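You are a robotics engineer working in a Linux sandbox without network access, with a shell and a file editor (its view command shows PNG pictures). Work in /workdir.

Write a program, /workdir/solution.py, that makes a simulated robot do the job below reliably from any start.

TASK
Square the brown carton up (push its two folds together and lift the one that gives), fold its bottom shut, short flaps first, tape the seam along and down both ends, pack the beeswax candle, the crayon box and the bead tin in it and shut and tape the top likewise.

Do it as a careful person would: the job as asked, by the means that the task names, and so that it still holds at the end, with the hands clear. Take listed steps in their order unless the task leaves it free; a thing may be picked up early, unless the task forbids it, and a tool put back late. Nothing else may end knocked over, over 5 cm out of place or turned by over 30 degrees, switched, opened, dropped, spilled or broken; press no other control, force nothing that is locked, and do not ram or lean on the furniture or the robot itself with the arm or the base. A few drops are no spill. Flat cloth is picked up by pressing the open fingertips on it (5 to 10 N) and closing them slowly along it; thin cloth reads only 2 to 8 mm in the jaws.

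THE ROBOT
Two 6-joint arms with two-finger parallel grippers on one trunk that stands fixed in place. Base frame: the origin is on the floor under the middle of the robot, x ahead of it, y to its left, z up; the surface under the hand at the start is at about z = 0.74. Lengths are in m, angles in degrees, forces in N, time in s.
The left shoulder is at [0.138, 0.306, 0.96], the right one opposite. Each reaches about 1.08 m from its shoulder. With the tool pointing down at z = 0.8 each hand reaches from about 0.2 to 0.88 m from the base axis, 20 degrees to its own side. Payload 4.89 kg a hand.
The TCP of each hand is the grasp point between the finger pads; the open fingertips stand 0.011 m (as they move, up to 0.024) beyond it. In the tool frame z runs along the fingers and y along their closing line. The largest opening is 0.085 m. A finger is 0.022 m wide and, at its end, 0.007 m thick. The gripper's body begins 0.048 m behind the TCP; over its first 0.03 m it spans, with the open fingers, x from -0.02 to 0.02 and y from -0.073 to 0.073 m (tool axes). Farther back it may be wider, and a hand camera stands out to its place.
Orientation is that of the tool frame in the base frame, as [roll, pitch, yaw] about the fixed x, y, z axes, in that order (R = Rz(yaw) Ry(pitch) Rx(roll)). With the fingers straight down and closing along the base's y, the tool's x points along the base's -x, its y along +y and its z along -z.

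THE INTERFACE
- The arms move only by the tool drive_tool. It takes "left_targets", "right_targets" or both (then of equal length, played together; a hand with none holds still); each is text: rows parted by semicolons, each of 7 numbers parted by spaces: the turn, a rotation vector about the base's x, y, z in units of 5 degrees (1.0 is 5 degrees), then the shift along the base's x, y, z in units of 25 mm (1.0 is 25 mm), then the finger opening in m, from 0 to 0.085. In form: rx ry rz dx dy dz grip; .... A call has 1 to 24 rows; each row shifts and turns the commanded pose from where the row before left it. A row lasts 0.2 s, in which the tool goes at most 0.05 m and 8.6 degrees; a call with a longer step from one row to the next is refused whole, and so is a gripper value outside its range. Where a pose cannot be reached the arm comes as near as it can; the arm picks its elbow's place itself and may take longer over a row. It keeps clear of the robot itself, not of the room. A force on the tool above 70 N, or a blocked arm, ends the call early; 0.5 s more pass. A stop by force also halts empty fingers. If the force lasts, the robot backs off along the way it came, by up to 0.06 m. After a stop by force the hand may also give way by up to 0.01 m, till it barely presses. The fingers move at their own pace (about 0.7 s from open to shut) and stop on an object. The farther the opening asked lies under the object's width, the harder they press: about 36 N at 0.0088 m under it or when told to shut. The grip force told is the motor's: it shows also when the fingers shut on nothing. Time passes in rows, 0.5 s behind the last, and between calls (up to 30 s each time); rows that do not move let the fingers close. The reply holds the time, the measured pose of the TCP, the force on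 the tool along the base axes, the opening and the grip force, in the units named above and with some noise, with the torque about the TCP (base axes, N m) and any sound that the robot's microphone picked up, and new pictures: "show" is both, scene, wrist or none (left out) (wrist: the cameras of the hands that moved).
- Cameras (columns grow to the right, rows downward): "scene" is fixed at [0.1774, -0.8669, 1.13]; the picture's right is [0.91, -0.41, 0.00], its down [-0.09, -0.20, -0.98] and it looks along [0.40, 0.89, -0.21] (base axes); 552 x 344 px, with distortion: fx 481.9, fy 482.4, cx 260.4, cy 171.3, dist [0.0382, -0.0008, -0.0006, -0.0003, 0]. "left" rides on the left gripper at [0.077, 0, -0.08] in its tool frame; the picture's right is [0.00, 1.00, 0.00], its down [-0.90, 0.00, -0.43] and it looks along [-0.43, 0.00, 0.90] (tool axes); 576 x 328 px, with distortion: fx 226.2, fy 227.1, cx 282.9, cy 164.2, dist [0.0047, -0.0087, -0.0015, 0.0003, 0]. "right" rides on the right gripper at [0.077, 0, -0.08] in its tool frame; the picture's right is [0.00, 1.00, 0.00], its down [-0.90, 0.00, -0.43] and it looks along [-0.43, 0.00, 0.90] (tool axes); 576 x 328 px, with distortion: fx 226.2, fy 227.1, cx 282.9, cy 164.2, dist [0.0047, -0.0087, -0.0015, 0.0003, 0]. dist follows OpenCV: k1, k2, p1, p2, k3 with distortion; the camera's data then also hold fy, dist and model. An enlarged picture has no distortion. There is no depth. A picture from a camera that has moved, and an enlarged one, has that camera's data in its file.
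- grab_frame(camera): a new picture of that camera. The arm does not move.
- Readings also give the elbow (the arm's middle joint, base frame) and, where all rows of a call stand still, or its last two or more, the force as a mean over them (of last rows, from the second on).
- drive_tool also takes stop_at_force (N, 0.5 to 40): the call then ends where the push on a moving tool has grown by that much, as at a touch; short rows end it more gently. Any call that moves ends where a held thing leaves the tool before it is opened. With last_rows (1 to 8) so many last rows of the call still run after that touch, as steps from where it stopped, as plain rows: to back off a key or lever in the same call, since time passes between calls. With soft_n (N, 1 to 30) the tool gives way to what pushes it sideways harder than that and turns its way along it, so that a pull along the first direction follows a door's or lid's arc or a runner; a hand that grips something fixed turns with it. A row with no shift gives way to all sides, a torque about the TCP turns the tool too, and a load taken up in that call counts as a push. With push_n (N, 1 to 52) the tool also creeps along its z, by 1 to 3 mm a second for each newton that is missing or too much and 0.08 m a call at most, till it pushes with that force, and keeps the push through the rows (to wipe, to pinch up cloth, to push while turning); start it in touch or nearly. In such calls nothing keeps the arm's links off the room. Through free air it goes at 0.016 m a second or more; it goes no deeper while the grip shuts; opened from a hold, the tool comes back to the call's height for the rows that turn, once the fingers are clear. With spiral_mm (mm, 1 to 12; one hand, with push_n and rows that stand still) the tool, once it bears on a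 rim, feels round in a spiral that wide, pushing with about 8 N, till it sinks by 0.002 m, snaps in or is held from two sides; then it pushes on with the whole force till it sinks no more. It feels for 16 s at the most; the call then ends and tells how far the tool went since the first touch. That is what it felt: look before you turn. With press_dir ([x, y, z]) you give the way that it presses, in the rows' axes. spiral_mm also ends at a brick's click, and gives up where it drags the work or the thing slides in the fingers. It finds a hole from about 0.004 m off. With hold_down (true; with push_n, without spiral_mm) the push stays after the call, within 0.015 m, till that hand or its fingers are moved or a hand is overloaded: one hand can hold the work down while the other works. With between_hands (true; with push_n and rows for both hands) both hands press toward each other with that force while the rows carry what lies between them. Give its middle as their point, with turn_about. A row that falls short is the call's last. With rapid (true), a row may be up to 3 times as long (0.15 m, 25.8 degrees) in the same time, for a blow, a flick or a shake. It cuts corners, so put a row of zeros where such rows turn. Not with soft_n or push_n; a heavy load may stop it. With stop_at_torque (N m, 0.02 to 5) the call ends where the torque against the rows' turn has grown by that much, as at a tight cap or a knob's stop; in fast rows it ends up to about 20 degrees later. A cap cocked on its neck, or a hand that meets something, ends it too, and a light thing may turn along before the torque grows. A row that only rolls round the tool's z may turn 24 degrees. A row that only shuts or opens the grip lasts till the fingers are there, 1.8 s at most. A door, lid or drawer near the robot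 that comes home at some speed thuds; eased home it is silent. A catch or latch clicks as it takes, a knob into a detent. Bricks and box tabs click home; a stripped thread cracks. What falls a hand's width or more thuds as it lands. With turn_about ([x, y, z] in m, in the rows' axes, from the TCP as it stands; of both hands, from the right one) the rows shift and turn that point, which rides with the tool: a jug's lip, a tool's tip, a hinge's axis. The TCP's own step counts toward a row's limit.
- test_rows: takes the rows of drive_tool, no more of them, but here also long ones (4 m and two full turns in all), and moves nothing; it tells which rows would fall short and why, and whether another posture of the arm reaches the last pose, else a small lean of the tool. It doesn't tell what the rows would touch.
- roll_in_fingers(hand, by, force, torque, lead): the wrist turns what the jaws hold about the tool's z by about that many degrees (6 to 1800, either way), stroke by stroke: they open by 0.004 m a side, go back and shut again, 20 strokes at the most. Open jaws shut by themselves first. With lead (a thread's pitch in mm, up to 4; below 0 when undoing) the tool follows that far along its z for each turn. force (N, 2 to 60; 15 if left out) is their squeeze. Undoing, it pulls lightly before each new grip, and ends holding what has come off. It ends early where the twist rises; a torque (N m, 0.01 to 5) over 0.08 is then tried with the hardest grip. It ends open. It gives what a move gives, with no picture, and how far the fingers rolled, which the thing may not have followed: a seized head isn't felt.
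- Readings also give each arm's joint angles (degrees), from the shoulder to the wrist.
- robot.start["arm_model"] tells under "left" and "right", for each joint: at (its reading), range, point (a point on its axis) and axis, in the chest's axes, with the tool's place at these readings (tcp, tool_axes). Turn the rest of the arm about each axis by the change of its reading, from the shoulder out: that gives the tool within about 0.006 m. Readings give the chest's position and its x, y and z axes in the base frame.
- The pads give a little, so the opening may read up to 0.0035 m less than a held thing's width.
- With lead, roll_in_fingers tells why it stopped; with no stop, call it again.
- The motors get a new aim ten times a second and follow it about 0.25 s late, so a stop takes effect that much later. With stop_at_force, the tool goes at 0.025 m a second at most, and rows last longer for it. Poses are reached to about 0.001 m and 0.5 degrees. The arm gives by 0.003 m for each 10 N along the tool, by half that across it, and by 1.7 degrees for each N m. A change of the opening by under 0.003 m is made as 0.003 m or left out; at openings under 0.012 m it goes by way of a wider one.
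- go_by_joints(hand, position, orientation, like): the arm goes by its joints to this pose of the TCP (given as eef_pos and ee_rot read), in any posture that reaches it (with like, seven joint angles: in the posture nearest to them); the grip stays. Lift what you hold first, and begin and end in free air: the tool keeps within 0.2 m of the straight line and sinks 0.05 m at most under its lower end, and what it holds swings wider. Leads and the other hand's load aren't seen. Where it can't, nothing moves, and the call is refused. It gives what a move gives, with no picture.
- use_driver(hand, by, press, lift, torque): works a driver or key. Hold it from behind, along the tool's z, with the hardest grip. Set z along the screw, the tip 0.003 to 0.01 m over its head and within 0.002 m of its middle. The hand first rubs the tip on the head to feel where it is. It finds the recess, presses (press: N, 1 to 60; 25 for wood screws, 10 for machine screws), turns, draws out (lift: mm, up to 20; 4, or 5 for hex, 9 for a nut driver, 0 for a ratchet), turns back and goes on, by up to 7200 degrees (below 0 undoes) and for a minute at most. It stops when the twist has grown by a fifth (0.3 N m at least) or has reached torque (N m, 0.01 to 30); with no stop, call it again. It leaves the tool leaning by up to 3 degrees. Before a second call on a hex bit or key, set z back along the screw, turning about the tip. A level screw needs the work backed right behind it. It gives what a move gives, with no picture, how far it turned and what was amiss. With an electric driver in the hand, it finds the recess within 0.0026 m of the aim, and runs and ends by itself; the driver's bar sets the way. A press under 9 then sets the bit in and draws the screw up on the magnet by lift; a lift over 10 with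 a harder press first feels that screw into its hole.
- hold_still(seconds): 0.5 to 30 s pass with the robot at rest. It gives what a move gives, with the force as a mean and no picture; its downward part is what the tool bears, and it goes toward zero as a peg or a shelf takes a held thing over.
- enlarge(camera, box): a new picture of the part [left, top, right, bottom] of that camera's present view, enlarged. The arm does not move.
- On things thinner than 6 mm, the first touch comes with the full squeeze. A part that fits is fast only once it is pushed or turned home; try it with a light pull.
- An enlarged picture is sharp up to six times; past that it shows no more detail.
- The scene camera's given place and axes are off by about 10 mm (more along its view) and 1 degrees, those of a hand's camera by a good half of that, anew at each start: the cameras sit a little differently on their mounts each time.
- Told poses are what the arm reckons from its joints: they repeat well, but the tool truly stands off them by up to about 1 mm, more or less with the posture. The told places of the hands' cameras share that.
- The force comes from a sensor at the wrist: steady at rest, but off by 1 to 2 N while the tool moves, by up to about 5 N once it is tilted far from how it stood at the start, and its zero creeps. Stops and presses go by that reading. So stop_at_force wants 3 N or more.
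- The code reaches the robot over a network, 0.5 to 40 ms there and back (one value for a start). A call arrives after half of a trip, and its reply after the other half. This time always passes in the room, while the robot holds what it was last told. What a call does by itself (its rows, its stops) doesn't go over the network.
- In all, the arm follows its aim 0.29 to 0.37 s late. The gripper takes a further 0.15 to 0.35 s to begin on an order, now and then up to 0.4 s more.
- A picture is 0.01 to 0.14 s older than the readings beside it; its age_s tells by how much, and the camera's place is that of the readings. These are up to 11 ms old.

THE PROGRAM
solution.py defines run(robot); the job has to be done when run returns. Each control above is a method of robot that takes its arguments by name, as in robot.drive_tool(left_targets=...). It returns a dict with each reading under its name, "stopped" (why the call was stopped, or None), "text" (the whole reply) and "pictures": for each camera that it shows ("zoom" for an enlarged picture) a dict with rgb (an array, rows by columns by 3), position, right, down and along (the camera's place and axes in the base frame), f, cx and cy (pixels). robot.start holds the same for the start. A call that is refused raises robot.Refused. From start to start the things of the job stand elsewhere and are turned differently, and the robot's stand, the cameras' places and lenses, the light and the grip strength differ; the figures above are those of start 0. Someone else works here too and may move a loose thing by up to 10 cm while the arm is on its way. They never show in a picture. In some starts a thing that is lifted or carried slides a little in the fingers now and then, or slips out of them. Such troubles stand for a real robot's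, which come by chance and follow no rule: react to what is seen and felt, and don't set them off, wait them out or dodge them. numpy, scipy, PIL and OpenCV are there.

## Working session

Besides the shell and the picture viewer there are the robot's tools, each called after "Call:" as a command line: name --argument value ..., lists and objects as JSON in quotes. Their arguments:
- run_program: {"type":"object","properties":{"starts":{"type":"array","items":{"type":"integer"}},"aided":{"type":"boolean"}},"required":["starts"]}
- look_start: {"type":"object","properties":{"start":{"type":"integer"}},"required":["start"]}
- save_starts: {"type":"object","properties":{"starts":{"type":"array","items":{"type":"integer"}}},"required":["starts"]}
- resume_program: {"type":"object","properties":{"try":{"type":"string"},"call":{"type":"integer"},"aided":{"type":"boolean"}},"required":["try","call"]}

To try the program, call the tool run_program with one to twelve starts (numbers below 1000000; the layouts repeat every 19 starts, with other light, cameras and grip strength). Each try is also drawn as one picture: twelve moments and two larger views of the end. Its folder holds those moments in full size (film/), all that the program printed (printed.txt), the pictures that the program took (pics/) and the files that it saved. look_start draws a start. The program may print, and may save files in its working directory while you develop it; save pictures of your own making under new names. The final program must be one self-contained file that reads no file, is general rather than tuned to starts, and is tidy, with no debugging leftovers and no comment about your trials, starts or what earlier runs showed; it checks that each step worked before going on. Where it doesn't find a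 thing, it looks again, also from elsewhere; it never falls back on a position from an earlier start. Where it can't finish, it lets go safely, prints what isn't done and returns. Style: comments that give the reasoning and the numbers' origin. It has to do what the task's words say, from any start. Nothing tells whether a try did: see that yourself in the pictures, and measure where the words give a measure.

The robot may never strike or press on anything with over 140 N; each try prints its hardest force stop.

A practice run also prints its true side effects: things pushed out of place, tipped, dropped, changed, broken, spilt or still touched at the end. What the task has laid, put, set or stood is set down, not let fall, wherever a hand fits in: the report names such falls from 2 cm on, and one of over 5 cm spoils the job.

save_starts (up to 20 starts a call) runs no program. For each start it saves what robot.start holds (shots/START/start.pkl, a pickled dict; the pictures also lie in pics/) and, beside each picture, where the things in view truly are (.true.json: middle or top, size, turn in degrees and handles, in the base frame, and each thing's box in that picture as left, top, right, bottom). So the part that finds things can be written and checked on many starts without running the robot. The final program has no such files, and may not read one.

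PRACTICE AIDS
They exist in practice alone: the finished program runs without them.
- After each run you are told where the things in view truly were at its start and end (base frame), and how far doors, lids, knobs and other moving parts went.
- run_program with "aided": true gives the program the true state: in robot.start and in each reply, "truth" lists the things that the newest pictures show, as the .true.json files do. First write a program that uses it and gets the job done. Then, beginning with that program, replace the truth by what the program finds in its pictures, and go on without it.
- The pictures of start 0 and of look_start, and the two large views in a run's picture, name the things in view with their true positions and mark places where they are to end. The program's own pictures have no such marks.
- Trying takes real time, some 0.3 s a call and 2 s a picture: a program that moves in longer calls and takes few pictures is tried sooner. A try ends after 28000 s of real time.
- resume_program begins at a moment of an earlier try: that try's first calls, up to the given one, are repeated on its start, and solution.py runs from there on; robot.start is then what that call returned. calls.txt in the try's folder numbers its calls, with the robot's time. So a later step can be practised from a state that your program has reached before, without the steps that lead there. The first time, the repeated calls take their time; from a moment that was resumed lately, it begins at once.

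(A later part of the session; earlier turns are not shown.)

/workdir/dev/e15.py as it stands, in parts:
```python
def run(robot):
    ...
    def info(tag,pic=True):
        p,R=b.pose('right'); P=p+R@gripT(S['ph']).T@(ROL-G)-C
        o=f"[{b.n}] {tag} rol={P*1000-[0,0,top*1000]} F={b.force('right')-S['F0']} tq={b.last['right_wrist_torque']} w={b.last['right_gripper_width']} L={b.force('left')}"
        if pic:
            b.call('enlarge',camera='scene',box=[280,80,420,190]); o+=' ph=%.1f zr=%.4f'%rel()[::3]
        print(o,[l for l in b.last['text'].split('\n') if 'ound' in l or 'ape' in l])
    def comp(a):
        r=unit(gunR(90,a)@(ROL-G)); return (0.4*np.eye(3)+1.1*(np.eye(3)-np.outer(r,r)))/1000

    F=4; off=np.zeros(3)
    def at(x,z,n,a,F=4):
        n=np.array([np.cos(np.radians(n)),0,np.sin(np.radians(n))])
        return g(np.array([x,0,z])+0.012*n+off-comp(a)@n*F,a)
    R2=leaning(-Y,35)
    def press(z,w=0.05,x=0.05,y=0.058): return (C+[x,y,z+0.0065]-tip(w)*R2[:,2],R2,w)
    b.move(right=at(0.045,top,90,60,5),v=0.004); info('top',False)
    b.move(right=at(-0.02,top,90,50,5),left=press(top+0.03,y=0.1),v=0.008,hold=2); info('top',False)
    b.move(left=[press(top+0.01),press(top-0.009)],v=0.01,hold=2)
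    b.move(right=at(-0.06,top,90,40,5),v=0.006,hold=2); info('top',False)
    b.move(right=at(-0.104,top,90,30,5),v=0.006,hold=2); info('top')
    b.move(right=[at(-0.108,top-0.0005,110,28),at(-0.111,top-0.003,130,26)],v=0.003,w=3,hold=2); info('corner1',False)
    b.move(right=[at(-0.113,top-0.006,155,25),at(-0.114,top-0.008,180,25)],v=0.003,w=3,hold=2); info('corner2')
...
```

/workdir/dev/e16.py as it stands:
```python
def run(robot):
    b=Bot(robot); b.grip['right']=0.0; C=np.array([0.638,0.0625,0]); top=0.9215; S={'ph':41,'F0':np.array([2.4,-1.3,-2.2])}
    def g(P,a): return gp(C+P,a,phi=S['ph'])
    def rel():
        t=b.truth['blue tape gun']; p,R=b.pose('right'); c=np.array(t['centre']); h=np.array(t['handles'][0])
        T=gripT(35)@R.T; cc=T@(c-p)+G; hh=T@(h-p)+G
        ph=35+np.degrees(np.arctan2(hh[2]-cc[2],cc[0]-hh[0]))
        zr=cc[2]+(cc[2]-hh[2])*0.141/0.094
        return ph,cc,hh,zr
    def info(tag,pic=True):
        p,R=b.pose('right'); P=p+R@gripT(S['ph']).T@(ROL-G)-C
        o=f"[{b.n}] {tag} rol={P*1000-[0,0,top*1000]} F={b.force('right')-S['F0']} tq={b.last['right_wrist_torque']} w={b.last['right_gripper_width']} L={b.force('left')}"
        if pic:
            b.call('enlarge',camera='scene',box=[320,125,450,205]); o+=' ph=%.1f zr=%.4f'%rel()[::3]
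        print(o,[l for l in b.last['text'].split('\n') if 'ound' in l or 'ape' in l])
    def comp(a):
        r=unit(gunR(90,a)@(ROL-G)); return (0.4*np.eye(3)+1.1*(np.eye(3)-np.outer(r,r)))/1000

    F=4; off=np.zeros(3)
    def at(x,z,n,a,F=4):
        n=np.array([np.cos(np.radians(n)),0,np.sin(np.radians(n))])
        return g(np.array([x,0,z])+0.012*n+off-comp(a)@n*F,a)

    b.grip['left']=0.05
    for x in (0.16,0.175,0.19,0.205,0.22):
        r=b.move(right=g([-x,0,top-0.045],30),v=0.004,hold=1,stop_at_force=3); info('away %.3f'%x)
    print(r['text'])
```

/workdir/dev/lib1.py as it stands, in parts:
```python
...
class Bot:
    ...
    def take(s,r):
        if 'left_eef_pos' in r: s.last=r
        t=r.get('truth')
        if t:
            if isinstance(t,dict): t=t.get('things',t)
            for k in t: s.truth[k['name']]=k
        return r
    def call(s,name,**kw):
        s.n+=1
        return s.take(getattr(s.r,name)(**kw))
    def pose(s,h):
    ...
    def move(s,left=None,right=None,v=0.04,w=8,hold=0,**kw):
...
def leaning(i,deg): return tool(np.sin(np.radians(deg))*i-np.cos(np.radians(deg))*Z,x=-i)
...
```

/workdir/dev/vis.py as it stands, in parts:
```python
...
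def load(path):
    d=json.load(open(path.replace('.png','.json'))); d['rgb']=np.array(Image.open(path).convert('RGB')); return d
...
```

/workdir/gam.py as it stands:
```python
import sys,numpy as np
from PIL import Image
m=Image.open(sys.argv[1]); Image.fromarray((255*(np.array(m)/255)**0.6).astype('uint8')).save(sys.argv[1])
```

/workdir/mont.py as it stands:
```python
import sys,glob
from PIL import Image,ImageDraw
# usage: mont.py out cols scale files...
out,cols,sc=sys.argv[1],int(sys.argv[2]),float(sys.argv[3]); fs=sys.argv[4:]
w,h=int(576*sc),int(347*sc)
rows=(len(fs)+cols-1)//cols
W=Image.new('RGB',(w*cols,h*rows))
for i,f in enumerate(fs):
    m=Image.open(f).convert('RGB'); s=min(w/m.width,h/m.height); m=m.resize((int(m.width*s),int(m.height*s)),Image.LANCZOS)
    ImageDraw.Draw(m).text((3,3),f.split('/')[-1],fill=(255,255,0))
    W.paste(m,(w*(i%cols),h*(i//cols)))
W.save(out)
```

Call:
resume_program --try "026_start14" --call 89 --aided true

```text
start 14: the program ran to its end; ended at 168 s after 10 calls; force stops 0; side effects: parcel front bottom is still touched; parcel gun is still touched; picture: runs/027_start14/film.png
truly, at the start (base frame, m): brown carton middle [0.712, 0.116, 0.742], turned -90.0 degrees; beeswax candle middle [0.802, 0.424, 0.765], turned 101.0 degrees; brown carton inside top [0.667, 0.115, 0.818], turned -90.0 degrees; crayon box middle [0.716, 0.407, 0.763], turned 101.0 degrees; bead tin middle [0.63, 0.39, 0.763], turned 101.0 degrees; brown carton back bottom flap middle [0.624, -0.035, 0.751], turned to 0.0 degrees (shut 90.0, open 0.0); brown carton right bottom flap middle [0.628, -0.07, 0.744], turned to -0.0 degrees (shut 90.0, open 0.0); brown carton back wall middle [0.713, -0.034,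 0.751], turned to 178.0 degrees (shut 90.0, open 0.0); brown carton front bottom flap middle [0.623, 0.115, 0.742], turned to 0.0 degrees (shut 90.0, open 0.0); brown carton left bottom flap middle [0.627, 0.15, 0.748], turned to 0.0 degrees (shut 90.0, open 0.0); red project board middle [0.716, 0.407, 0.744], turned 101.0 degrees; brown carton left wall middle [0.712, 0.151, 0.748], turned to 2.0 degrees (shut 90.0, open 0.0); brown carton back top flap middle [0.802, -0.034, 0.751], turned to 0.0 degrees (shut 90.0, open 0.0); blue tape gun middle [0.669, -0.248, 0.769], turned -11.0 degrees; brown carton front top flap middle [0.801, 0.116, 0.742], turned to 0.0 degrees (shut 90.0, open 0.0); brown carton left top flap middle [0.797, 0.151, 0.748], turned to 0.0 degrees (shut 90.0, open 0.0)
truly, at the end (base frame, m): brown carton middle [0.639, 0.138, 0.866], turned -178.0 degrees; beeswax candle middle [0.802, 0.424, 0.765], turned 101.0 degrees; brown carton inside top [0.641, 0.061, 0.911], turned -178.0 degrees; crayon box middle [0.716, 0.407, 0.763], turned 101.0 degrees; bead tin middle [0.63, 0.39, 0.763], turned 101.0 degrees; brown carton front bottom flap middle [0.64, 0.1, 0.917], turned to 90.2 degrees (shut 90.0, open 0.0); blue tape gun middle [0.32, 0.059, 0.986], turned -1.0 degrees; brown carton left wall middle [0.753, 0.064, 0.866], turned to 89.4 degrees (shut 90.0, open 0.0); brown carton back bottom flap middle [0.641, 0.022, 0.917], turned to 90.0 degrees (shut 90.0, open 0.0); brown carton right bottom flap middle [0.567, 0.059, 0.913], turned to 89.8 degrees (shut 90.0, open 0.0); brown carton front top flap middle [0.639, 0.136, 0.778], turned to 2.3 degrees (shut 90.0, open 0.0); brown carton back wall middle [0.642, -0.016, 0.867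], turned to 90.6 degrees (shut 90.0, open 0.0); brown carton left top flap middle [0.753, 0.064, 0.781], turned to 0.0 degrees (shut 90.0, open 0.0); brown carton right wall middle [0.529, 0.058, 0.866], turned to 89.4 degrees (shut 90.0, open 0.0); brown carton right top flap middle [0.529, 0.058, 0.782], turned to 0.0 degrees (shut 90.0, open 0.0); leaflet middle [0.979, 0.105, 0.873], turned -88.0 degrees
truly, parts that move: brown carton back bottom flap turns from 90 (shut) to 0 (open) degrees: 0 at the start, 0 to 90.2 on the way, 90 at the end; brown carton right bottom flap turns from 90 (shut) to 0 (open) degrees: -0 at the start, -0 to 89.9 on the way, 89.8 at the end; brown carton back wall turns from 90 (shut) to 0 (open) degrees: 178 at the start, 90.6 to 178 on the way, 90.6 at the end; brown carton front bottom flap turns from 90 (shut) to 0 (open) degrees: 0 at the start, 0 to 90.3 on the way, 90.2 at the end; brown carton left bottom flap turns from 90 (shut) to 0 (open) degrees: 0 at the start, 0 to 0 on the way, 0 at the end; brown carton left wall turns from 90 (shut) to 0 (open) degrees: 2 at the start, 2 to 89.4 on the way, 89.4 at the end; brown carton back top flap turns from 90 (shut) to 0 (open) degrees: 0 at the start, 0 to 0 on the way, 0 at the end; brown carton front top flap turns from 90 (shut) to 0 (open) degrees: 0 at the start, 0 to 2.4 on the way, 2.3 at the end
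[1] away 0.160 rol=[-160.4229    0.7206  -45.1251] F=[ 0.1 -1.   0. ] tq=[-0.05, 0.66, 0.44] w=0.0224 L=[ 1.1 -0.6 12.8] ph=39.6 zr=-0.0129 []
[3] away 0.175 rol=[-175.4229    0.4206  -44.7251] F=[-0.1 -1.4  0.1] tq=[-0.04, 0.65, 0.42] w=0.0224 L=[ 1.2 -0.4 13.2] ph=39.6 zr=-0.0134 []
[5] away 0.190 rol=[-191.2229    0.3206  -45.2251] F=[ 0.  -0.8  0.5] tq=[-0.11, 0.71, 0.41] w=0.0224 L=[ 1.1 -0.5 13.1] ph=40.2 zr=-0.0150 []
[7] away 0.205 rol=[-205.5229    0.1206  -44.8251] F=[-0.7 -0.8 -0.3] tq=[-0.01, 0.59, 0.33] w=0.0224 L=[ 1.1 -0.5 13. ] ph=40.2 zr=-0.0150 []
[9] away 0.220 rol=[-220.7229    0.4206  -45.0251] F=[ 0.  -0.1 -0.3] tq=[-0.06, 0.63, 0.35] w=0.0224 L=[ 1.1 -0.3 13.3] ph=39.6 zr=-0.0134 []
time_s: 168.1
left_eef_pos: [0.6894, 0.134, 0.9416]
left_ee_rot: [179.6, 35.4, 90.1]
left_ft_force: [1.1, -0.3, 13.3]
left_wrist_torque: [-0.09, 0.05, 0.11]
left_gripper_width: 0.0511
left_gripper_force: 1.8
left_joint angles: [1.1, 27.2, 0.0, 93.7, 122.2, 54.6, -88.3]
left_elbow: [0.2542, 0.4089, 1.338]
right_eef_pos: [0.2658, 0.0625, 0.9999]
right_ee_rot: [110.9, -22.3, 135.0]
right_ft_force: [2.4, -1.4, -2.5]
right_wrist_torque: [-0.06, 0.63, 0.35]
right_gripper_width: 0.0224
right_gripper_force: 26.3
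right_joint angles: [51.1, 18.8, 0.0, 145.4, 234.9, 88.0, 113.0]
right_elbow: [0.14, -0.309, 1.362]
right joints allow a turn about the tool's z of: [60.0, -280.0]
chest position: [-0.0001, -0.0002, 0.9601]
chest axes: [[1.0, 0.0, 0.0002], [0.0, 1.0, 0.0001], [-0.0002, -0.0001, 1.0]]
heard: snap
```

```bash
cd /workdir; python3 mont.py m.png 3 1 $(ls runs/027_start14/pics/*.png | tail -5); python3 gam.py m.png
```

```text
(no output)
```

View /workdir/m.png

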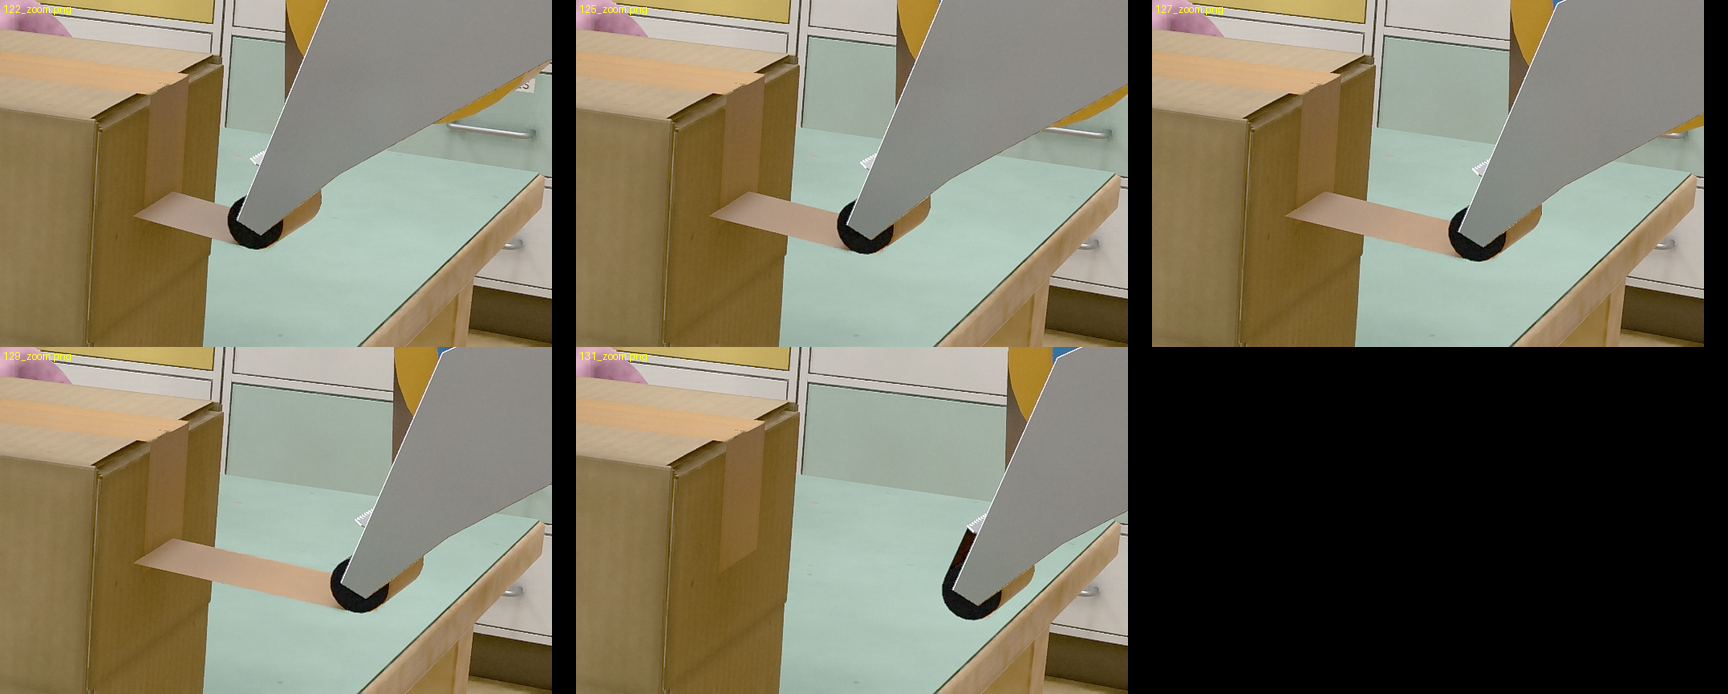

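```bash
cd /workdir
python3 - <<'EOF'
s=open('dev/lib1.py').read()
s=s.replace("        return s.take(getattr(s.r,name)(**kw))","        r=s.take(getattr(s.r,name)(**kw))\n        for l in r['text'].split('\\n'):\n            if l.startswith('heard'): print('   ',s.n,l)\n        return r")
open('dev/lib1.py','w').write(s)
s=open('dev/e15.py').read()
head=s[:s.index("    R2=leaning(-Y,35)")].replace("box=[280,80,420,190]","box=[320,135,450,225]")
body='''
    b.grip['left']=0.05
    for x,z,a,pic in ((0.122,0.06,25,0),(0.121,0.075,25,0),(0.1215,0.075,35,0),(0.122,0.075,44,1),(0.122,0.09,42,1),(0.14,0.09,52,0),(0.155,0.10,62,1),(0.17,0.10,75,1),(0.18,0.09,90,1),(0.18,0.06,95,1),(0.22,0.05,60,1)):
        r=b.move(right=g([-x,0,top-z],a),v=0.004,w=4,hold=1); info('%.3f %.3f %d'%(x,z,a),pic)
'''
open('dev/e16.py','w').write(head+body)
EOF
cat dev/lib1.py dev/e16.py > solution.py
```

```text
(no output)
```

Call:
resume_program --try "026_start14" --call 89 --aided true

```text
start 14: the program ran to its end; ended at 192 s after 19 calls; force stops 0; side effects: parcel front bottom is still touched; parcel gun is still touched; picture: runs/028_start14/film.png
truly, at the start (base frame, m): brown carton middle [0.712, 0.116, 0.742], turned -90.0 degrees; beeswax candle middle [0.802, 0.424, 0.765], turned 101.0 degrees; brown carton inside top [0.667, 0.115, 0.818], turned -90.0 degrees; crayon box middle [0.716, 0.407, 0.763], turned 101.0 degrees; bead tin middle [0.63, 0.39, 0.763], turned 101.0 degrees; brown carton back bottom flap middle [0.624, -0.035, 0.751], turned to 0.0 degrees (shut 90.0, open 0.0); brown carton right bottom flap middle [0.628, -0.07, 0.744], turned to -0.0 degrees (shut 90.0, open 0.0); brown carton back wall middle [0.713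, -0.034, 0.751], turned to 178.0 degrees (shut 90.0, open 0.0); brown carton front bottom flap middle [0.623, 0.115, 0.742], turned to 0.0 degrees (shut 90.0, open 0.0); brown carton left bottom flap middle [0.627, 0.15, 0.748], turned to 0.0 degrees (shut 90.0, open 0.0); red project board middle [0.716, 0.407, 0.744], turned 101.0 degrees; brown carton left wall middle [0.712, 0.151, 0.748], turned to 2.0 degrees (shut 90.0, open 0.0); brown carton back top flap middle [0.802, -0.034, 0.751], turned to 0.0 degrees (shut 90.0, open 0.0); blue tape gun middle [0.669, -0.248, 0.769], turned -11.0 degrees; brown carton front top flap middle [0.801, 0.116, 0.742], turned to 0.0 degrees (shut 90.0, open 0.0); brown carton left top flap middle [0.797, 0.151, 0.748], turned to 0.0 degrees (shut 90.0, open 0.0)
truly, at the end (base frame, m): brown carton middle [0.656, 0.14, 0.866], turned -176.0 degrees; beeswax candle middle [0.802, 0.424, 0.765], turned 101.0 degrees; brown carton inside top [0.66, 0.063, 0.911], turned -176.0 degrees; crayon box middle [0.716, 0.407, 0.763], turned 101.0 degrees; bead tin middle [0.63, 0.39, 0.763], turned 101.0 degrees; brown carton front bottom flap middle [0.658, 0.102, 0.917], turned to 90.1 degrees (shut 90.0, open 0.0); blue tape gun middle [0.387, 0.059, 1.019], turned -3.0 degrees; brown carton back bottom flap middle [0.662, 0.024, 0.917], turned to 89.9 degrees (shut 90.0, open 0.0); brown carton left wall middle [0.771, 0.07, 0.866], turned to 89.4 degrees (shut 90.0, open 0.0); brown carton right bottom flap middle [0.586, 0.058, 0.913], turned to 89.8 degrees (shut 90.0, open 0.0); brown carton front top flap middle [0.656, 0.138, 0.778], turned to 2.9 degrees (shut 90.0, open 0.0); brown carton back wall middle [0.664, -0.014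, 0.866], turned to 90.6 degrees (shut 90.0, open 0.0); brown carton right wall middle [0.548, 0.056, 0.866], turned to 89.4 degrees (shut 90.0, open 0.0); brown carton left top flap middle [0.771, 0.07, 0.781], turned to 0.0 degrees (shut 90.0, open 0.0); brown carton back top flap middle [0.664, -0.013, 0.778], turned to 0.7 degrees (shut 90.0, open 0.0); brown carton right top flap middle [0.548, 0.056, 0.781], turned to 0.0 degrees (shut 90.0, open 0.0)
truly, parts that move: brown carton back bottom flap turns from 90 (shut) to 0 (open) degrees: 0 at the start, 0 to 90 on the way, 89.9 at the end; brown carton right bottom flap turns from 90 (shut) to 0 (open) degrees: -0 at the start, -0 to 89.9 on the way, 89.8 at the end; brown carton back wall turns from 90 (shut) to 0 (open) degrees: 178 at the start, 90.6 to 178 on the way, 90.6 at the end; brown carton front bottom flap turns from 90 (shut) to 0 (open) degrees: 0 at the start, 0 to 90.2 on the way, 90.1 at the end; brown carton left bottom flap turns from 90 (shut) to 0 (open) degrees: 0 at the start, 0 to 0 on the way, 0 at the end; brown carton left wall turns from 90 (shut) to 0 (open) degrees: 2 at the start, 2 to 89.4 on the way, 89.4 at the end; brown carton back top flap turns from 90 (shut) to 0 (open) degrees: 0 at the start, 0 to 1.2 on the way, 0.7 at the end; brown carton front top flap turns from 90 (shut) to 0 (open) degrees: 0 at the start, 0 to 3 on the way, 2.9 at the end
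[1] 0.122 0.060 25 rol=[-121.7132    1.4497  -59.418 ] F=[-0.1 -0.8  0.3] tq=[-0.11, 0.69, 0.4] w=0.0224 L=[ 1.3 -0.8 13.1] []
[2] 0.121 0.075 25 rol=[-121.3132    0.8497  -74.518 ] F=[-0.3 -0.1 -0.3] tq=[-0.08, 0.66, 0.38] w=0.0224 L=[ 1.1 -0.7 13.1] []
[3] 0.121 0.075 35 rol=[-122.0479    0.1758  -74.5201] F=[-0.7 -1.3 -0.6] tq=[0.03, 0.57, 0.37] w=0.0224 L=[ 1.2 -0.5 13. ] []
[4] 0.122 0.075 44 rol=[-122.6957    0.747   -75.235 ] F=[-0.6 -1.3 -0.3] tq=[0.03, 0.55, 0.35] w=0.0224 L=[ 1.  -0.3 13.1] ph=40.0 zr=-0.0145 []
[6] 0.122 0.090 42 rol=[-123.3519    0.3562  -90.2458] F=[-1.2 -1.5 -0.2] tq=[0.03, 0.54, 0.3] w=0.0224 L=[ 0.9 -0.4 12.8] ph=39.6 zr=-0.0132 []
[8] 0.140 0.090 52 rol=[-141.16     -0.1685  -90.135 ] F=[ 0.3 -1.  -0.4] tq=[0.06, 0.6, 0.39] w=0.022 L=[ 1.  -0.4 13.2] []
[9] 0.155 0.100 62 rol=[-158.8115    2.558   -95.0956] F=[-10.7  -2.1   8.7] tq=[0.1, 0.44, 0.31] w=0.022 L=[ 2.6  0.3 12.1] ph=40.8 zr=-0.0180 []
[11] 0.170 0.100 75 rol=[-173.7295    3.7165  -89.098 ] F=[-19.3  -3.1  23.2] tq=[0.3, 0.39, 0.46] w=0.022 L=[5.9 0.7 9.5] ph=40.8 zr=-0.0177 []
[13] 0.180 0.090 90 rol=[-186.3095    6.0528  -75.113 ] F=[-21.2   0.1  33. ] tq=[0.43, 0.77, 0.5] w=0.022 L=[ 6.2 -1.1  8.4] ph=39.1 zr=-0.0122 []
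    15 heard: snap
[15] 0.180 0.060 95 rol=[-180.0074    0.5094  -59.2481] F=[-1.8 -0.1  1.3] tq=[0.13, 0.43, 0.27] w=0.022 L=[ 4.4 -1.8 11.8] ph=38.8 zr=-0.0111 []
[18] 0.220 0.050 60 rol=[-220.0853   -0.2248  -48.6435] F=[ 0.  -1.  -0.3] tq=[0.09, 0.53, 0.35] w=0.022 L=[ 3.2 -1.2 12.3] ph=39.2 zr=-0.0123 []
```

```bash
cd /workdir; python3 mont.py m.png 4 0.8 $(ls runs/028_start14/pics/*.png | tail -7); python3 gam.py m.png
```

```text
(no output)
```

View /workdir/m.png

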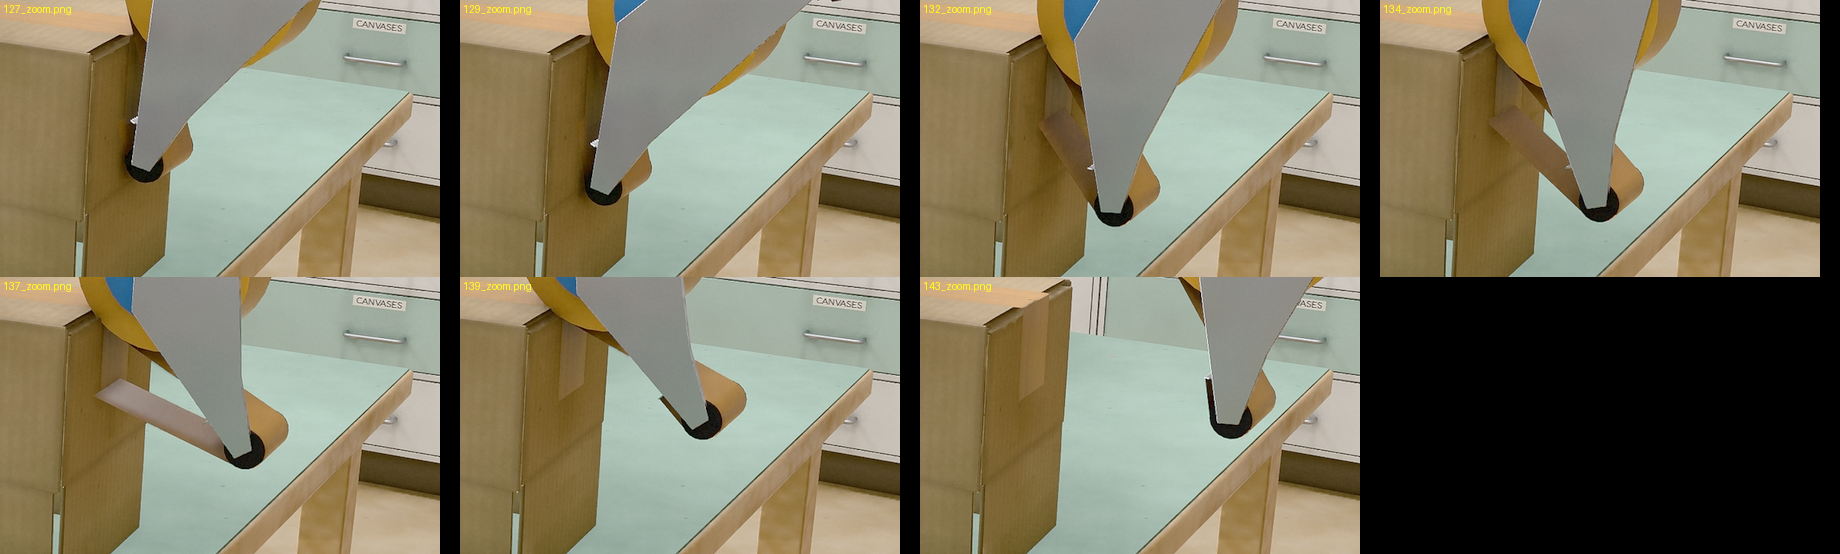

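```bash
cd /workdir
cat dev/kin.py dev/vis.py dev/plans.py; python3 - <<'EOF'
import json,glob,numpy as np,pickle
for s in range(19):
    T={}
    for f in glob.glob(f'shots/{s}/pics/*.true.json'):
        for k in json.load(open(f))['things']: T[k['name']]=k
    o=f'{s:2d}'
    for n in ('brown carton','blue tape gun','red project board','bead tin','crayon box','beeswax candle','leaflet'):
        k=T.get(n); o+=' | '+(f"{k['centre'][0]:.2f} {k['centre'][1]:5.2f} {k['yaw']:4.0f}" if k else ' '*15)
    print(o)
EOF
```

```text
import numpy as np
X,Y,Z=np.eye(3)
LIM=np.array([[-170,170],[-95,112],[2,164],[-66,273],[-170,170],[-175,175]])
def wrap(a): return (a+180)%360-180
def ik(hand,p,R,flip=False):
    "joint angles (6) and key points; None if out of reach"
    sg=1 if hand=='right' else -1
    base=np.array([0.06,-0.42*sg,0.96]); z=R[:,2]; w=p-0.242*z-base
    d=np.hypot(w[0],w[1])
    if d<0.14: return None
    a=np.arctan2(w[1],w[0])-sg*np.arcsin(0.134/d)
    er=np.array([np.cos(a),np.sin(a),0]); el=np.cross(Z,er)
    link=np.cross(z,el); n=np.linalg.norm(link)
    if n<1e-6: return None
    link/=n
    if flip: link=-link
    psi=np.degrees(np.arctan2(-link[2],link@er))
    q6=np.degrees(np.arctan2(z@np.cross(el,link),sg*z@el))
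    k=w-0.1*link; r,h=k@er,k[2]; D=np.hypot(r,h)
    c=(D*D-0.425**2-0.392**2)/(2*0.425*0.392)
    if abs(c)>1: return None
    q4=np.arccos(c); q2=np.arctan2(r,h)-np.arctan2(0.392*np.sin(q4),0.425+0.392*np.cos(q4))
    q5=np.degrees(q2+q4)-psi
    q5=(q5+66+10)%360-76
    # roll: zero where tool x = -link
    q7=sg*np.degrees(np.arctan2(np.cross(-link,R[:,0])@z,-link@R[:,0]))
    q=np.array([sg*np.degrees(a),np.degrees(q2),np.degrees(q4),q5,q6,q7])
    elbow=base+0.425*(np.sin(q2)*er+np.cos(q2)*Z)
    w1=base+r*er+h*Z
    return q,dict(base=base,elbow=elbow,w1=w1,w2=w1+sg*0.134*el,wc=w+base,tcp=p,lat=sg*el)
if __name__=='__main__':
    from scipy.spatial.transform import Rotation as Rot
    for h,p,e,q in (('left',[0.4594,0.5288,1.0033],[180,0.1,-179.9],[-34.2,-10.5,120.3,109.9,89.9,-34.1]),('right',[0.5611,0.0082,1.0733],[-179.9,0.1,180],[28.8,21.5,74.4,95.9,90.1,28.8]),
      ('right',[0.7893,-0.2732,0.8561],[-151.8,26.0,-41.6],[-10.7,42.1,81.4,117.0,52.9,-144.7]),('left',[0.5507,0.2806,1.1798],[153.8,-89.8,-63.7],[-27.3,13.8,89.8,14.1,27.3,0.5])):
        print(np.round(ik(h,np.array(p),Rot.from_euler('xyz',e,degrees=True).as_matrix())[0],1),q)
import json,numpy as np,cv2
from PIL import Image
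def load(path):
    d=json.load(open(path.replace('.png','.json'))); d['rgb']=np.array(Image.open(path).convert('RGB')); return d
def project(c,P):
    P=np.asarray(P,float)-np.array(c['position']); 
    z=P@np.array(c['along']); x=P@np.array(c['right'])/z; y=P@np.array(c['down'])/z
    k=c.get('dist')
    if k is not None:
        r2=x*x+y*y; g=1+k[0]*r2+k[1]*r2*r2
        x,y=x*g+2*k[2]*x*y+k[3]*(r2+2*x*x),y*g+k[2]*(r2+2*y*y)+2*k[3]*x*y
    return np.stack([c['f']*x+c['cx'],c.get('fy',c['f'])*y+c['cy']],-1)
def plan(c,o,ax,ay,w,h,res):
    u,v=np.meshgrid(np.arange(w),np.arange(h))
    P=np.array(o)+u[...,None]*res*np.array(ax)+v[...,None]*res*np.array(ay)
    m=project(c,P).astype(np.float32)
    return cv2.remap(c['rgb'],m[...,0],m[...,1],cv2.INTER_CUBIC)
import sys; sys.path.insert(0,'dev')
from vis import *
import pickle
out=[]
for s in map(int,sys.argv[1:]):
    W=np.zeros((400,560,3),np.uint8)
    o=np.array([1.2,0.8,0.74]); res=0.003
    for cam in ('scene','left','right'):
        c=load(f'shots/{s}/pics/000_{cam}.png')
        u,v=np.meshgrid(np.arange(560),np.arange(400)); P=o+u[...,None]*res*np.array([0,-1,0])+v[...,None]*res*np.array([-1,0,0])
        m=project(c,P); h,w=c['rgb'].shape[:2]
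        ok=(m[...,0]>=0)&(m[...,0]<w-1)&(m[...,1]>=0)&(m[...,1]<(h-1 if cam=='scene' else 215))&(((P-c['position'])@np.array(c['along']))>0.1)
        I=cv2.remap(c['rgb'],m[...,0].astype('f4'),m[...,1].astype('f4'),cv2.INTER_LINEAR); W[ok]=I[ok]
    for x in np.arange(0.2,1.21,0.2): cv2.line(W,(0,int((1.2-x)/res)),(560,int((1.2-x)/res)),(255,255,255),1); cv2.putText(W,'%.1f'%x,(0,int((1.2-x)/res)),0,.4,(255,255,0))
    for y in np.arange(-0.8,0.81,0.2): cv2.line(W,(int((.8-y)/res),0),(int((.8-y)/res),400),(255,255,255),1); cv2.putText(W,'%.1f'%y,(int((.8-y)/res),395),0,.4,(255,255,0))
    cv2.putText(W,str(s),(30,20),0,.7,(255,255,0),2)
    out.append(W)
while len(out)%3: out.append(out[0]*0)
Image.fromarray(np.vstack([np.hstack(out[i:i+3]) for i in range(0,len(out),3)])).save('m.png')
 0 | 0.68  0.17  -95 | 0.71 -0.20   -1 | 0.70  0.47   -3 | 0.70  0.56   -3 | 0.70  0.47   -3 | 0.69  0.39   -3 |                
 1 | 0.64  0.22 -104 | 0.65 -0.19   -8 | 0.72  0.48  -80 | 0.81  0.49  -80 | 0.72  0.48  -80 | 0.63  0.46  -80 |                
 2 | 0.64  0.10  -68 |                 | 0.64  0.35  108 | 0.56  0.32  108 | 0.64  0.35  108 | 0.72  0.38  108 |                
 3 | 0.69  0.17 -118 | 0.64 -0.24  -13 | 0.79  0.40  -91 | 0.87  0.40  -91 | 0.79  0.40  -91 | 0.70  0.41  -91 |                
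 4 | 0.71  0.09 -104 | 0.68 -0.28    0 | 0.63  0.37  -50 | 0.69  0.43  -50 | 0.63  0.37  -50 | 0.56  0.32  -50 |                
 5 | 0.66  0.11  -67 |                 |                 | 0.66  0.49   14 | 0.68  0.41   14 | 0.70  0.32   14 |                
 6 | 0.54  0.18  -69 |                 | 0.54  0.45  119 | 0.46  0.41  119 | 0.54  0.45  119 | 0.62  0.49  119 |                
 7 | 0.63  0.12  -79 | 0.62 -0.25   -7 |                 | 0.61  0.41   88 | 0.70  0.41   88 | 0.79  0.41   88 |                
 8 | 0.63 -0.37 -134 | 0.43 -0.63  -48 |                 | 0.94 -0.09  -34 | 0.90 -0.17  -34 | 0.85 -0.24  -34 |                
 9 | 0.72  0.15  -91 | 0.72 -0.23   -1 | 0.72  0.44 -160 | 0.75  0.35 -160 | 0.72  0.44 -160 | 0.69  0.52 -160 |                
10 | 0.65  0.10  -90 |                 | 0.73  0.34   63 | 0.65  0.38   63 | 0.73  0.34   63 | 0.81  0.30   63 |                
11 | 0.67  0.19  -86 | 0.61 -0.22   -2 | 0.64  0.47 -142 | 0.69  0.40 -142 | 0.64  0.47 -142 | 0.58  0.54 -142 |                
12 | 0.55  0.07  -73 | 0.61 -0.25    5 | 0.56  0.41 -137 | 0.62  0.35 -137 | 0.56  0.41 -137 | 0.50  0.48 -137 | 0.88  0.19  -70
13 | 0.79 -0.09 -124 | 0.55 -0.36  -46 |                 | 1.03  0.21   -9 | 1.02  0.12   -9 | 1.00  0.04   -9 |                
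14 | 0.71  0.12  -90 | 0.67 -0.25  -11 | 0.72  0.41  101 | 0.63  0.39  101 | 0.72  0.41  101 | 0.80  0.42  101 |                
15 | 0.61  0.09  -85 |                 | 0.54  0.36    0 | 0.54  0.45    0 | 0.54  0.36    0 | 0.54  0.28    0 |                
16 | 0.62  0.20 -116 | 0.59 -0.16   -9 | 0.59  0.52  126 | 0.52  0.46  126 | 0.59  0.52  126 | 0.66  0.57  126 |                
17 | 0.67  0.17 -103 | 0.71 -0.18    6 | 0.66  0.43  -63 | 0.74  0.47  -63 | 0.66  0.43  -63 | 0.58  0.39  -63 |                
18 | 0.68  0.11  -58 | 0.64 -0.22  -15 | 0.54  0.41 -171 | 0.56  0.32 -171 | 0.54  0.41 -171 | 0.53  0.50 -171 |                
```

```bash
cd /workdir; python3 dev/plans.py 8 13 14 0 5 11; python3 -c "
from PIL import Image; print(Image.open('m.png').size)"
```

```text
(1680, 800)
```

View /workdir/m.png

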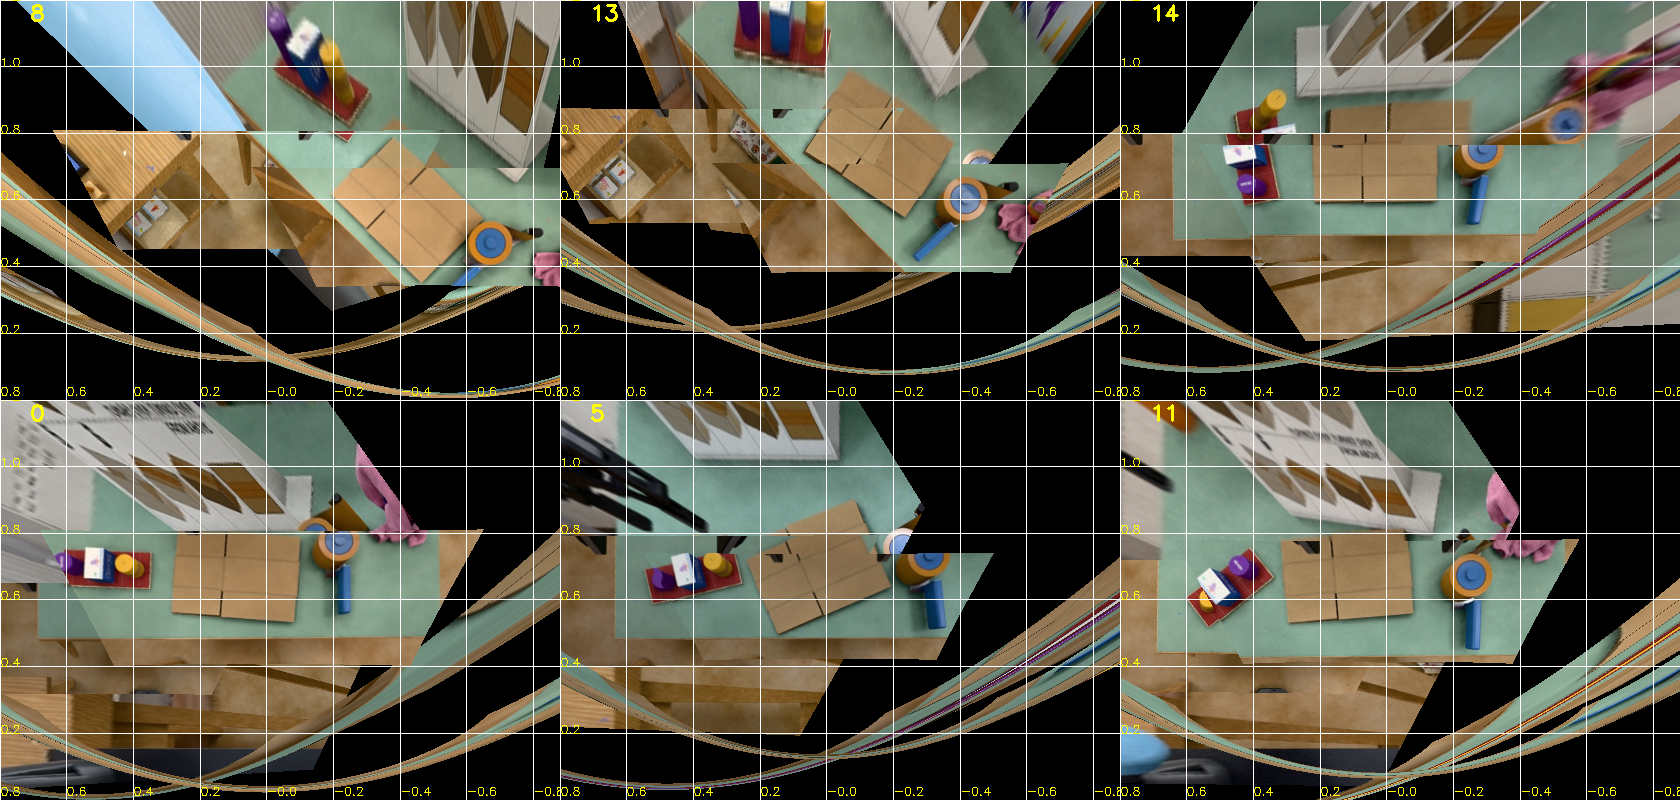

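```bash
cd /workdir; ls -l --time-style=full-iso runs/02*/calls.txt | awk '{print $7,$9}'; python3 - <<'EOF'
import pickle,numpy as np,cv2,scipy,json,glob
print(cv2.__version__,scipy.__version__,np.__version__,hasattr(cv2,'SIFT_create'))
for s in range(19):
    d=pickle.load(open(f'shots/{s}/start.pkl','rb'))
    T={}
    for f in glob.glob(f'shots/{s}/pics/*.true.json'):
        for k in json.load(open(f))['things']: T[k['name']]=k
    print(s,d['chest position'],d['left_eef_pos'],d['right_eef_pos'],d['right_ee_rot'],T['brown carton']['foot_top_z'],np.round(d['pictures']['scene']['position'],2),round(d['pictures']['right']['f'],1))
print(d.keys()); print(d['arm_model']); print({k:v for k,v in d['pictures']['right'].items() if k!='rgb'})
EOF
```

```text
00:00:00.000000000 runs/020_start14/calls.txt
00:00:00.000000000 runs/021_start14/calls.txt
00:00:00.000000000 runs/022_start14/calls.txt
00:00:00.000000000 runs/023_start14/calls.txt
00:00:00.000000000 runs/024_start14/calls.txt
00:00:00.000000000 runs/025_start14/calls.txt
00:00:00.000000000 runs/026_start14/calls.txt
00:00:00.000000000 runs/027_start14/calls.txt
00:00:00.000000000 runs/028_start14/calls.txt
4.12.0 1.16.1 2.3.5 True
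0 [0.0002, -0.0, 0.9601] [0.4594, 0.5288, 1.0033] [0.5611, 0.0082, 1.0733] [-179.9, 0.1, 180.0] [0.74, 0.743] [ 0.18 -0.87  1.13] 226.2
1 [0.0001, -0.0001, 0.9598] [0.4783, 0.4983, 1.0902] [0.4696, 0.0669, 0.9852] [-180.0, -0.1, 180.0] [0.74, 0.743] [0.08 1.24 1.1 ] 226.2
2 [-0.0, 0.0001, 0.96] [0.4656, 0.3763, 1.0661] [0.5601, 0.002, 1.0454] [180.0, 0.0, 180.0] [0.74, 0.743] [ 0.25 -0.61  1.19] 226.2
3 [0.0001, 0.0001, 0.9602] [0.5018, 0.4371, 1.0551] [0.5593, 0.0354, 0.9877] [-180.0, 0.0, 180.0] [0.74, 0.743] [0.28 0.86 1.04] 226.2
4 [0.0, -0.0, 0.9601] [0.5358, 0.5275, 1.0189] [0.5588, -0.0452, 1.0165] [180.0, 0.0, 180.0] [0.74, 0.743] [ 0.14 -0.49  1.06] 226.2
5 [-0.0001, -0.0, 0.9601] [0.5556, 0.4776, 1.0631] [0.5601, 0.0152, 0.9857] [180.0, 0.1, -180.0] [0.74, 0.743] [ 0.29 -0.52  1.25] 226.2
6 [0.0002, 0.0001, 0.9599] [0.4114, 0.5902, 0.9775] [0.559, 0.0376, 1.0452] [179.9, 0.1, -179.9] [0.74, 0.743] [ 0.12 -0.49  1.14] 226.2
7 [0.0002, 0.0, 0.9601] [0.5445, 0.535, 1.0098] [0.6479, -0.0648, 0.9804] [179.9, 0.1, 180.0] [0.74, 0.743] [ 0.37 -0.58  1.08] 226.2
8 [0.0001, 0.0001, 0.9601] [0.5996, 0.0461, 1.0257] [0.4883, -0.5458, 1.0238] [180.0, 0.0, -180.0] [0.74, 0.743] [-0.11 -0.62  1.05] 226.2
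9 [-0.0001, -0.0001, 0.9601] [0.4947, 0.488, 1.0122] [0.5603, -0.0199, 1.0203] [-180.0, 0.0, -180.0] [0.74, 0.743] [ 0.04 -0.68  1.23] 226.2
10 [-0.0, -0.0001, 0.96] [0.4941, 0.3428, 0.9772] [0.5602, -0.0191, 1.0415] [-180.0, 0.0, -180.0] [0.74, 0.743] [-0.05 -1.14  1.53] 226.2
11 [0.0001, 0.0001, 0.9601] [0.4754, 0.5342, 1.0725] [0.5602, 0.0208, 1.036] [180.0, 0.0, -180.0] [0.74, 0.743] [ 0.14 -0.76  1.33] 226.2
12 [-0.0001, 0.0, 0.96] [0.45, 0.457, 1.0796] [0.5599, -0.0272, 1.004] [-180.0, 0.0, -180.0] [0.74, 0.743] [-0.06  0.61  1.24] 226.2
13 [0.0, -0.0001, 0.9599] [0.6747, 0.3277, 1.0135] [0.5244, -0.1975, 0.9931] [180.0, -0.1, 180.0] [0.74, 0.743] [-0.05  0.1   1.04] 226.2
14 [0.0001, -0.0001, 0.9601] [0.5795, 0.5383, 1.0373] [0.5602, -0.0231, 1.0195] [180.0, 0.1, 180.0] [0.74, 0.743] [0.2  0.91 1.12] 226.2
15 [-0.0001, 0.0001, 0.96] [0.5348, 0.5564, 1.0793] [0.5604, 0.0153, 1.0791] [179.9, 0.0, 180.0] [0.74, 0.744] [ 0.35 -0.6   1.2 ] 226.2
16 [0.0, 0.0001, 0.9601] [0.3949, 0.5316, 1.0381] [0.4687, 0.0719, 1.0826] [-180.0, 0.0, 180.0] [0.74, 0.743] [-0.09  1.17  1.27] 226.2
17 [0.0, -0.0001, 0.9599] [0.4462, 0.4323, 1.0388] [0.5598, -0.0382, 1.0399] [180.0, 0.1, 179.9] [0.74, 0.743] [0.06 1.13 1.38] 226.2
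18 [-0.0001, -0.0001, 0.9599] [0.4626, 0.4378, 1.0666] [0.5604, -0.0181, 1.0389] [180.0, 0.0, -180.0] [0.74, 0.743] [ 0.37 -0.94  1.33] 226.2
dict_keys(['stopped', 'text', 'time_s', 'left_eef_pos', 'left_ee_rot', 'left_ft_force', 'left_wrist_torque', 'left_gripper_width', 'left_gripper_force', 'left_joint angles', 'left_elbow', 'right_eef_pos', 'right_ee_rot', 'right_ft_force', 'right_wrist_torque', 'right_gripper_width', 'right_gripper_force', 'right_joint angles', 'right_elbow', 'chest position', 'chest axes', 'pictures', 'arm_model'])
{'left': {'at': [-21.98, -14.58, 0.0, 113.8, 99.24, 90.0, -21.98], 'range': [[-170.0, 170.0], [-95.0, 112.0], [0.0, 0.0], [2.0, 164.0], [-66.0, 273.0], [-170.0, 170.0], [-175.0, 175.0]], 'point': [[0.06, 0.42, 0.0], [0.1116, 0.292, 0.0], [0.1116, 0.292, 0.0], [-0.0366, 0.3735, 0.4113], [0.3222, 0.5183, 0.3485], [0.3698, 0.4005, 0.3485], [0.4625, 0.4379, 0.2485]], 'axis': [[0.0, 0.0, -1.0], [-0.3742, 0.9273, 0.0], [0.0, 0.0, 0.0], [-0.3742, 0.9273, 0.0], [0.3742, -0.9273, 0.0], [0.9273, 0.3742, 0.0002], [-0.0002, -0.0001, 1.0]], 'slides': [False, False, False, False, False, False, False], 'tcp': [0.4625, 0.4379, 0.1065], 'tool_axes': [[-1.0, 0.0, -0.0002], [0.0, 1.0, 0.0001], [0.0002, 0.0001, -1.0]]}, 'right': {'at': [26.73, 19.79, 0.0, 81.83, 101.61, 90.04, 26.77], 'range': [[-170.0, 170.0], [-95.0, 112.0], [0.0, 0.0], [2.0, 164.0], [-66.0, 273.0], [-170.0, 170.0], [-175.0, 175.0]], 'point': [[0.06, -0.42, 0.0], [-0.0021, -0.2968, 0.0], [-0.0021, -0.2968, 0.0], [0.1854, -0.349, 0.3999], [0.5283, -0.1763, 0.3209], [0.4712, -0.0629, 0.3209], [0.5605, -0.0179, 0.2209]], 'axis': [[0.0, 0.0, 1.0], [-0.4498, 0.8931, 0.0], [0.0, 0.0, 0.0], [-0.4498, 0.8931, 0.0], [0.4498, -0.8931, 0.0], [-0.8931, -0.4498, 0.0001], [0.0002, -0.0006, -1.0]], 'slides':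 [False, False, False, False, False, False, False], 'tcp': [0.5605, -0.018, 0.0789], 'tool_axes': [[-1.0, 0.0006, -0.0002], [0.0006, 1.0, -0.0006], [0.0002, -0.0006, -1.0]]}}
{'position': array([ 0.4833, -0.0179,  1.1193]), 'right': array([ 9.0e-04,  1.0e+00, -2.1e-03]), 'down': array([9.025e-01, 2.000e-04, 4.306e-01]), 'along': array([ 0.4306, -0.0023, -0.9025]), 'f': 226.2, 'cx': 282.9, 'cy': 164.2, 'fy': 227.1, 'dist': array([ 0.0047, -0.0087, -0.0015,  0.0003,  0.    ]), 'model': 'radial', 'age_s': 0.096}
```

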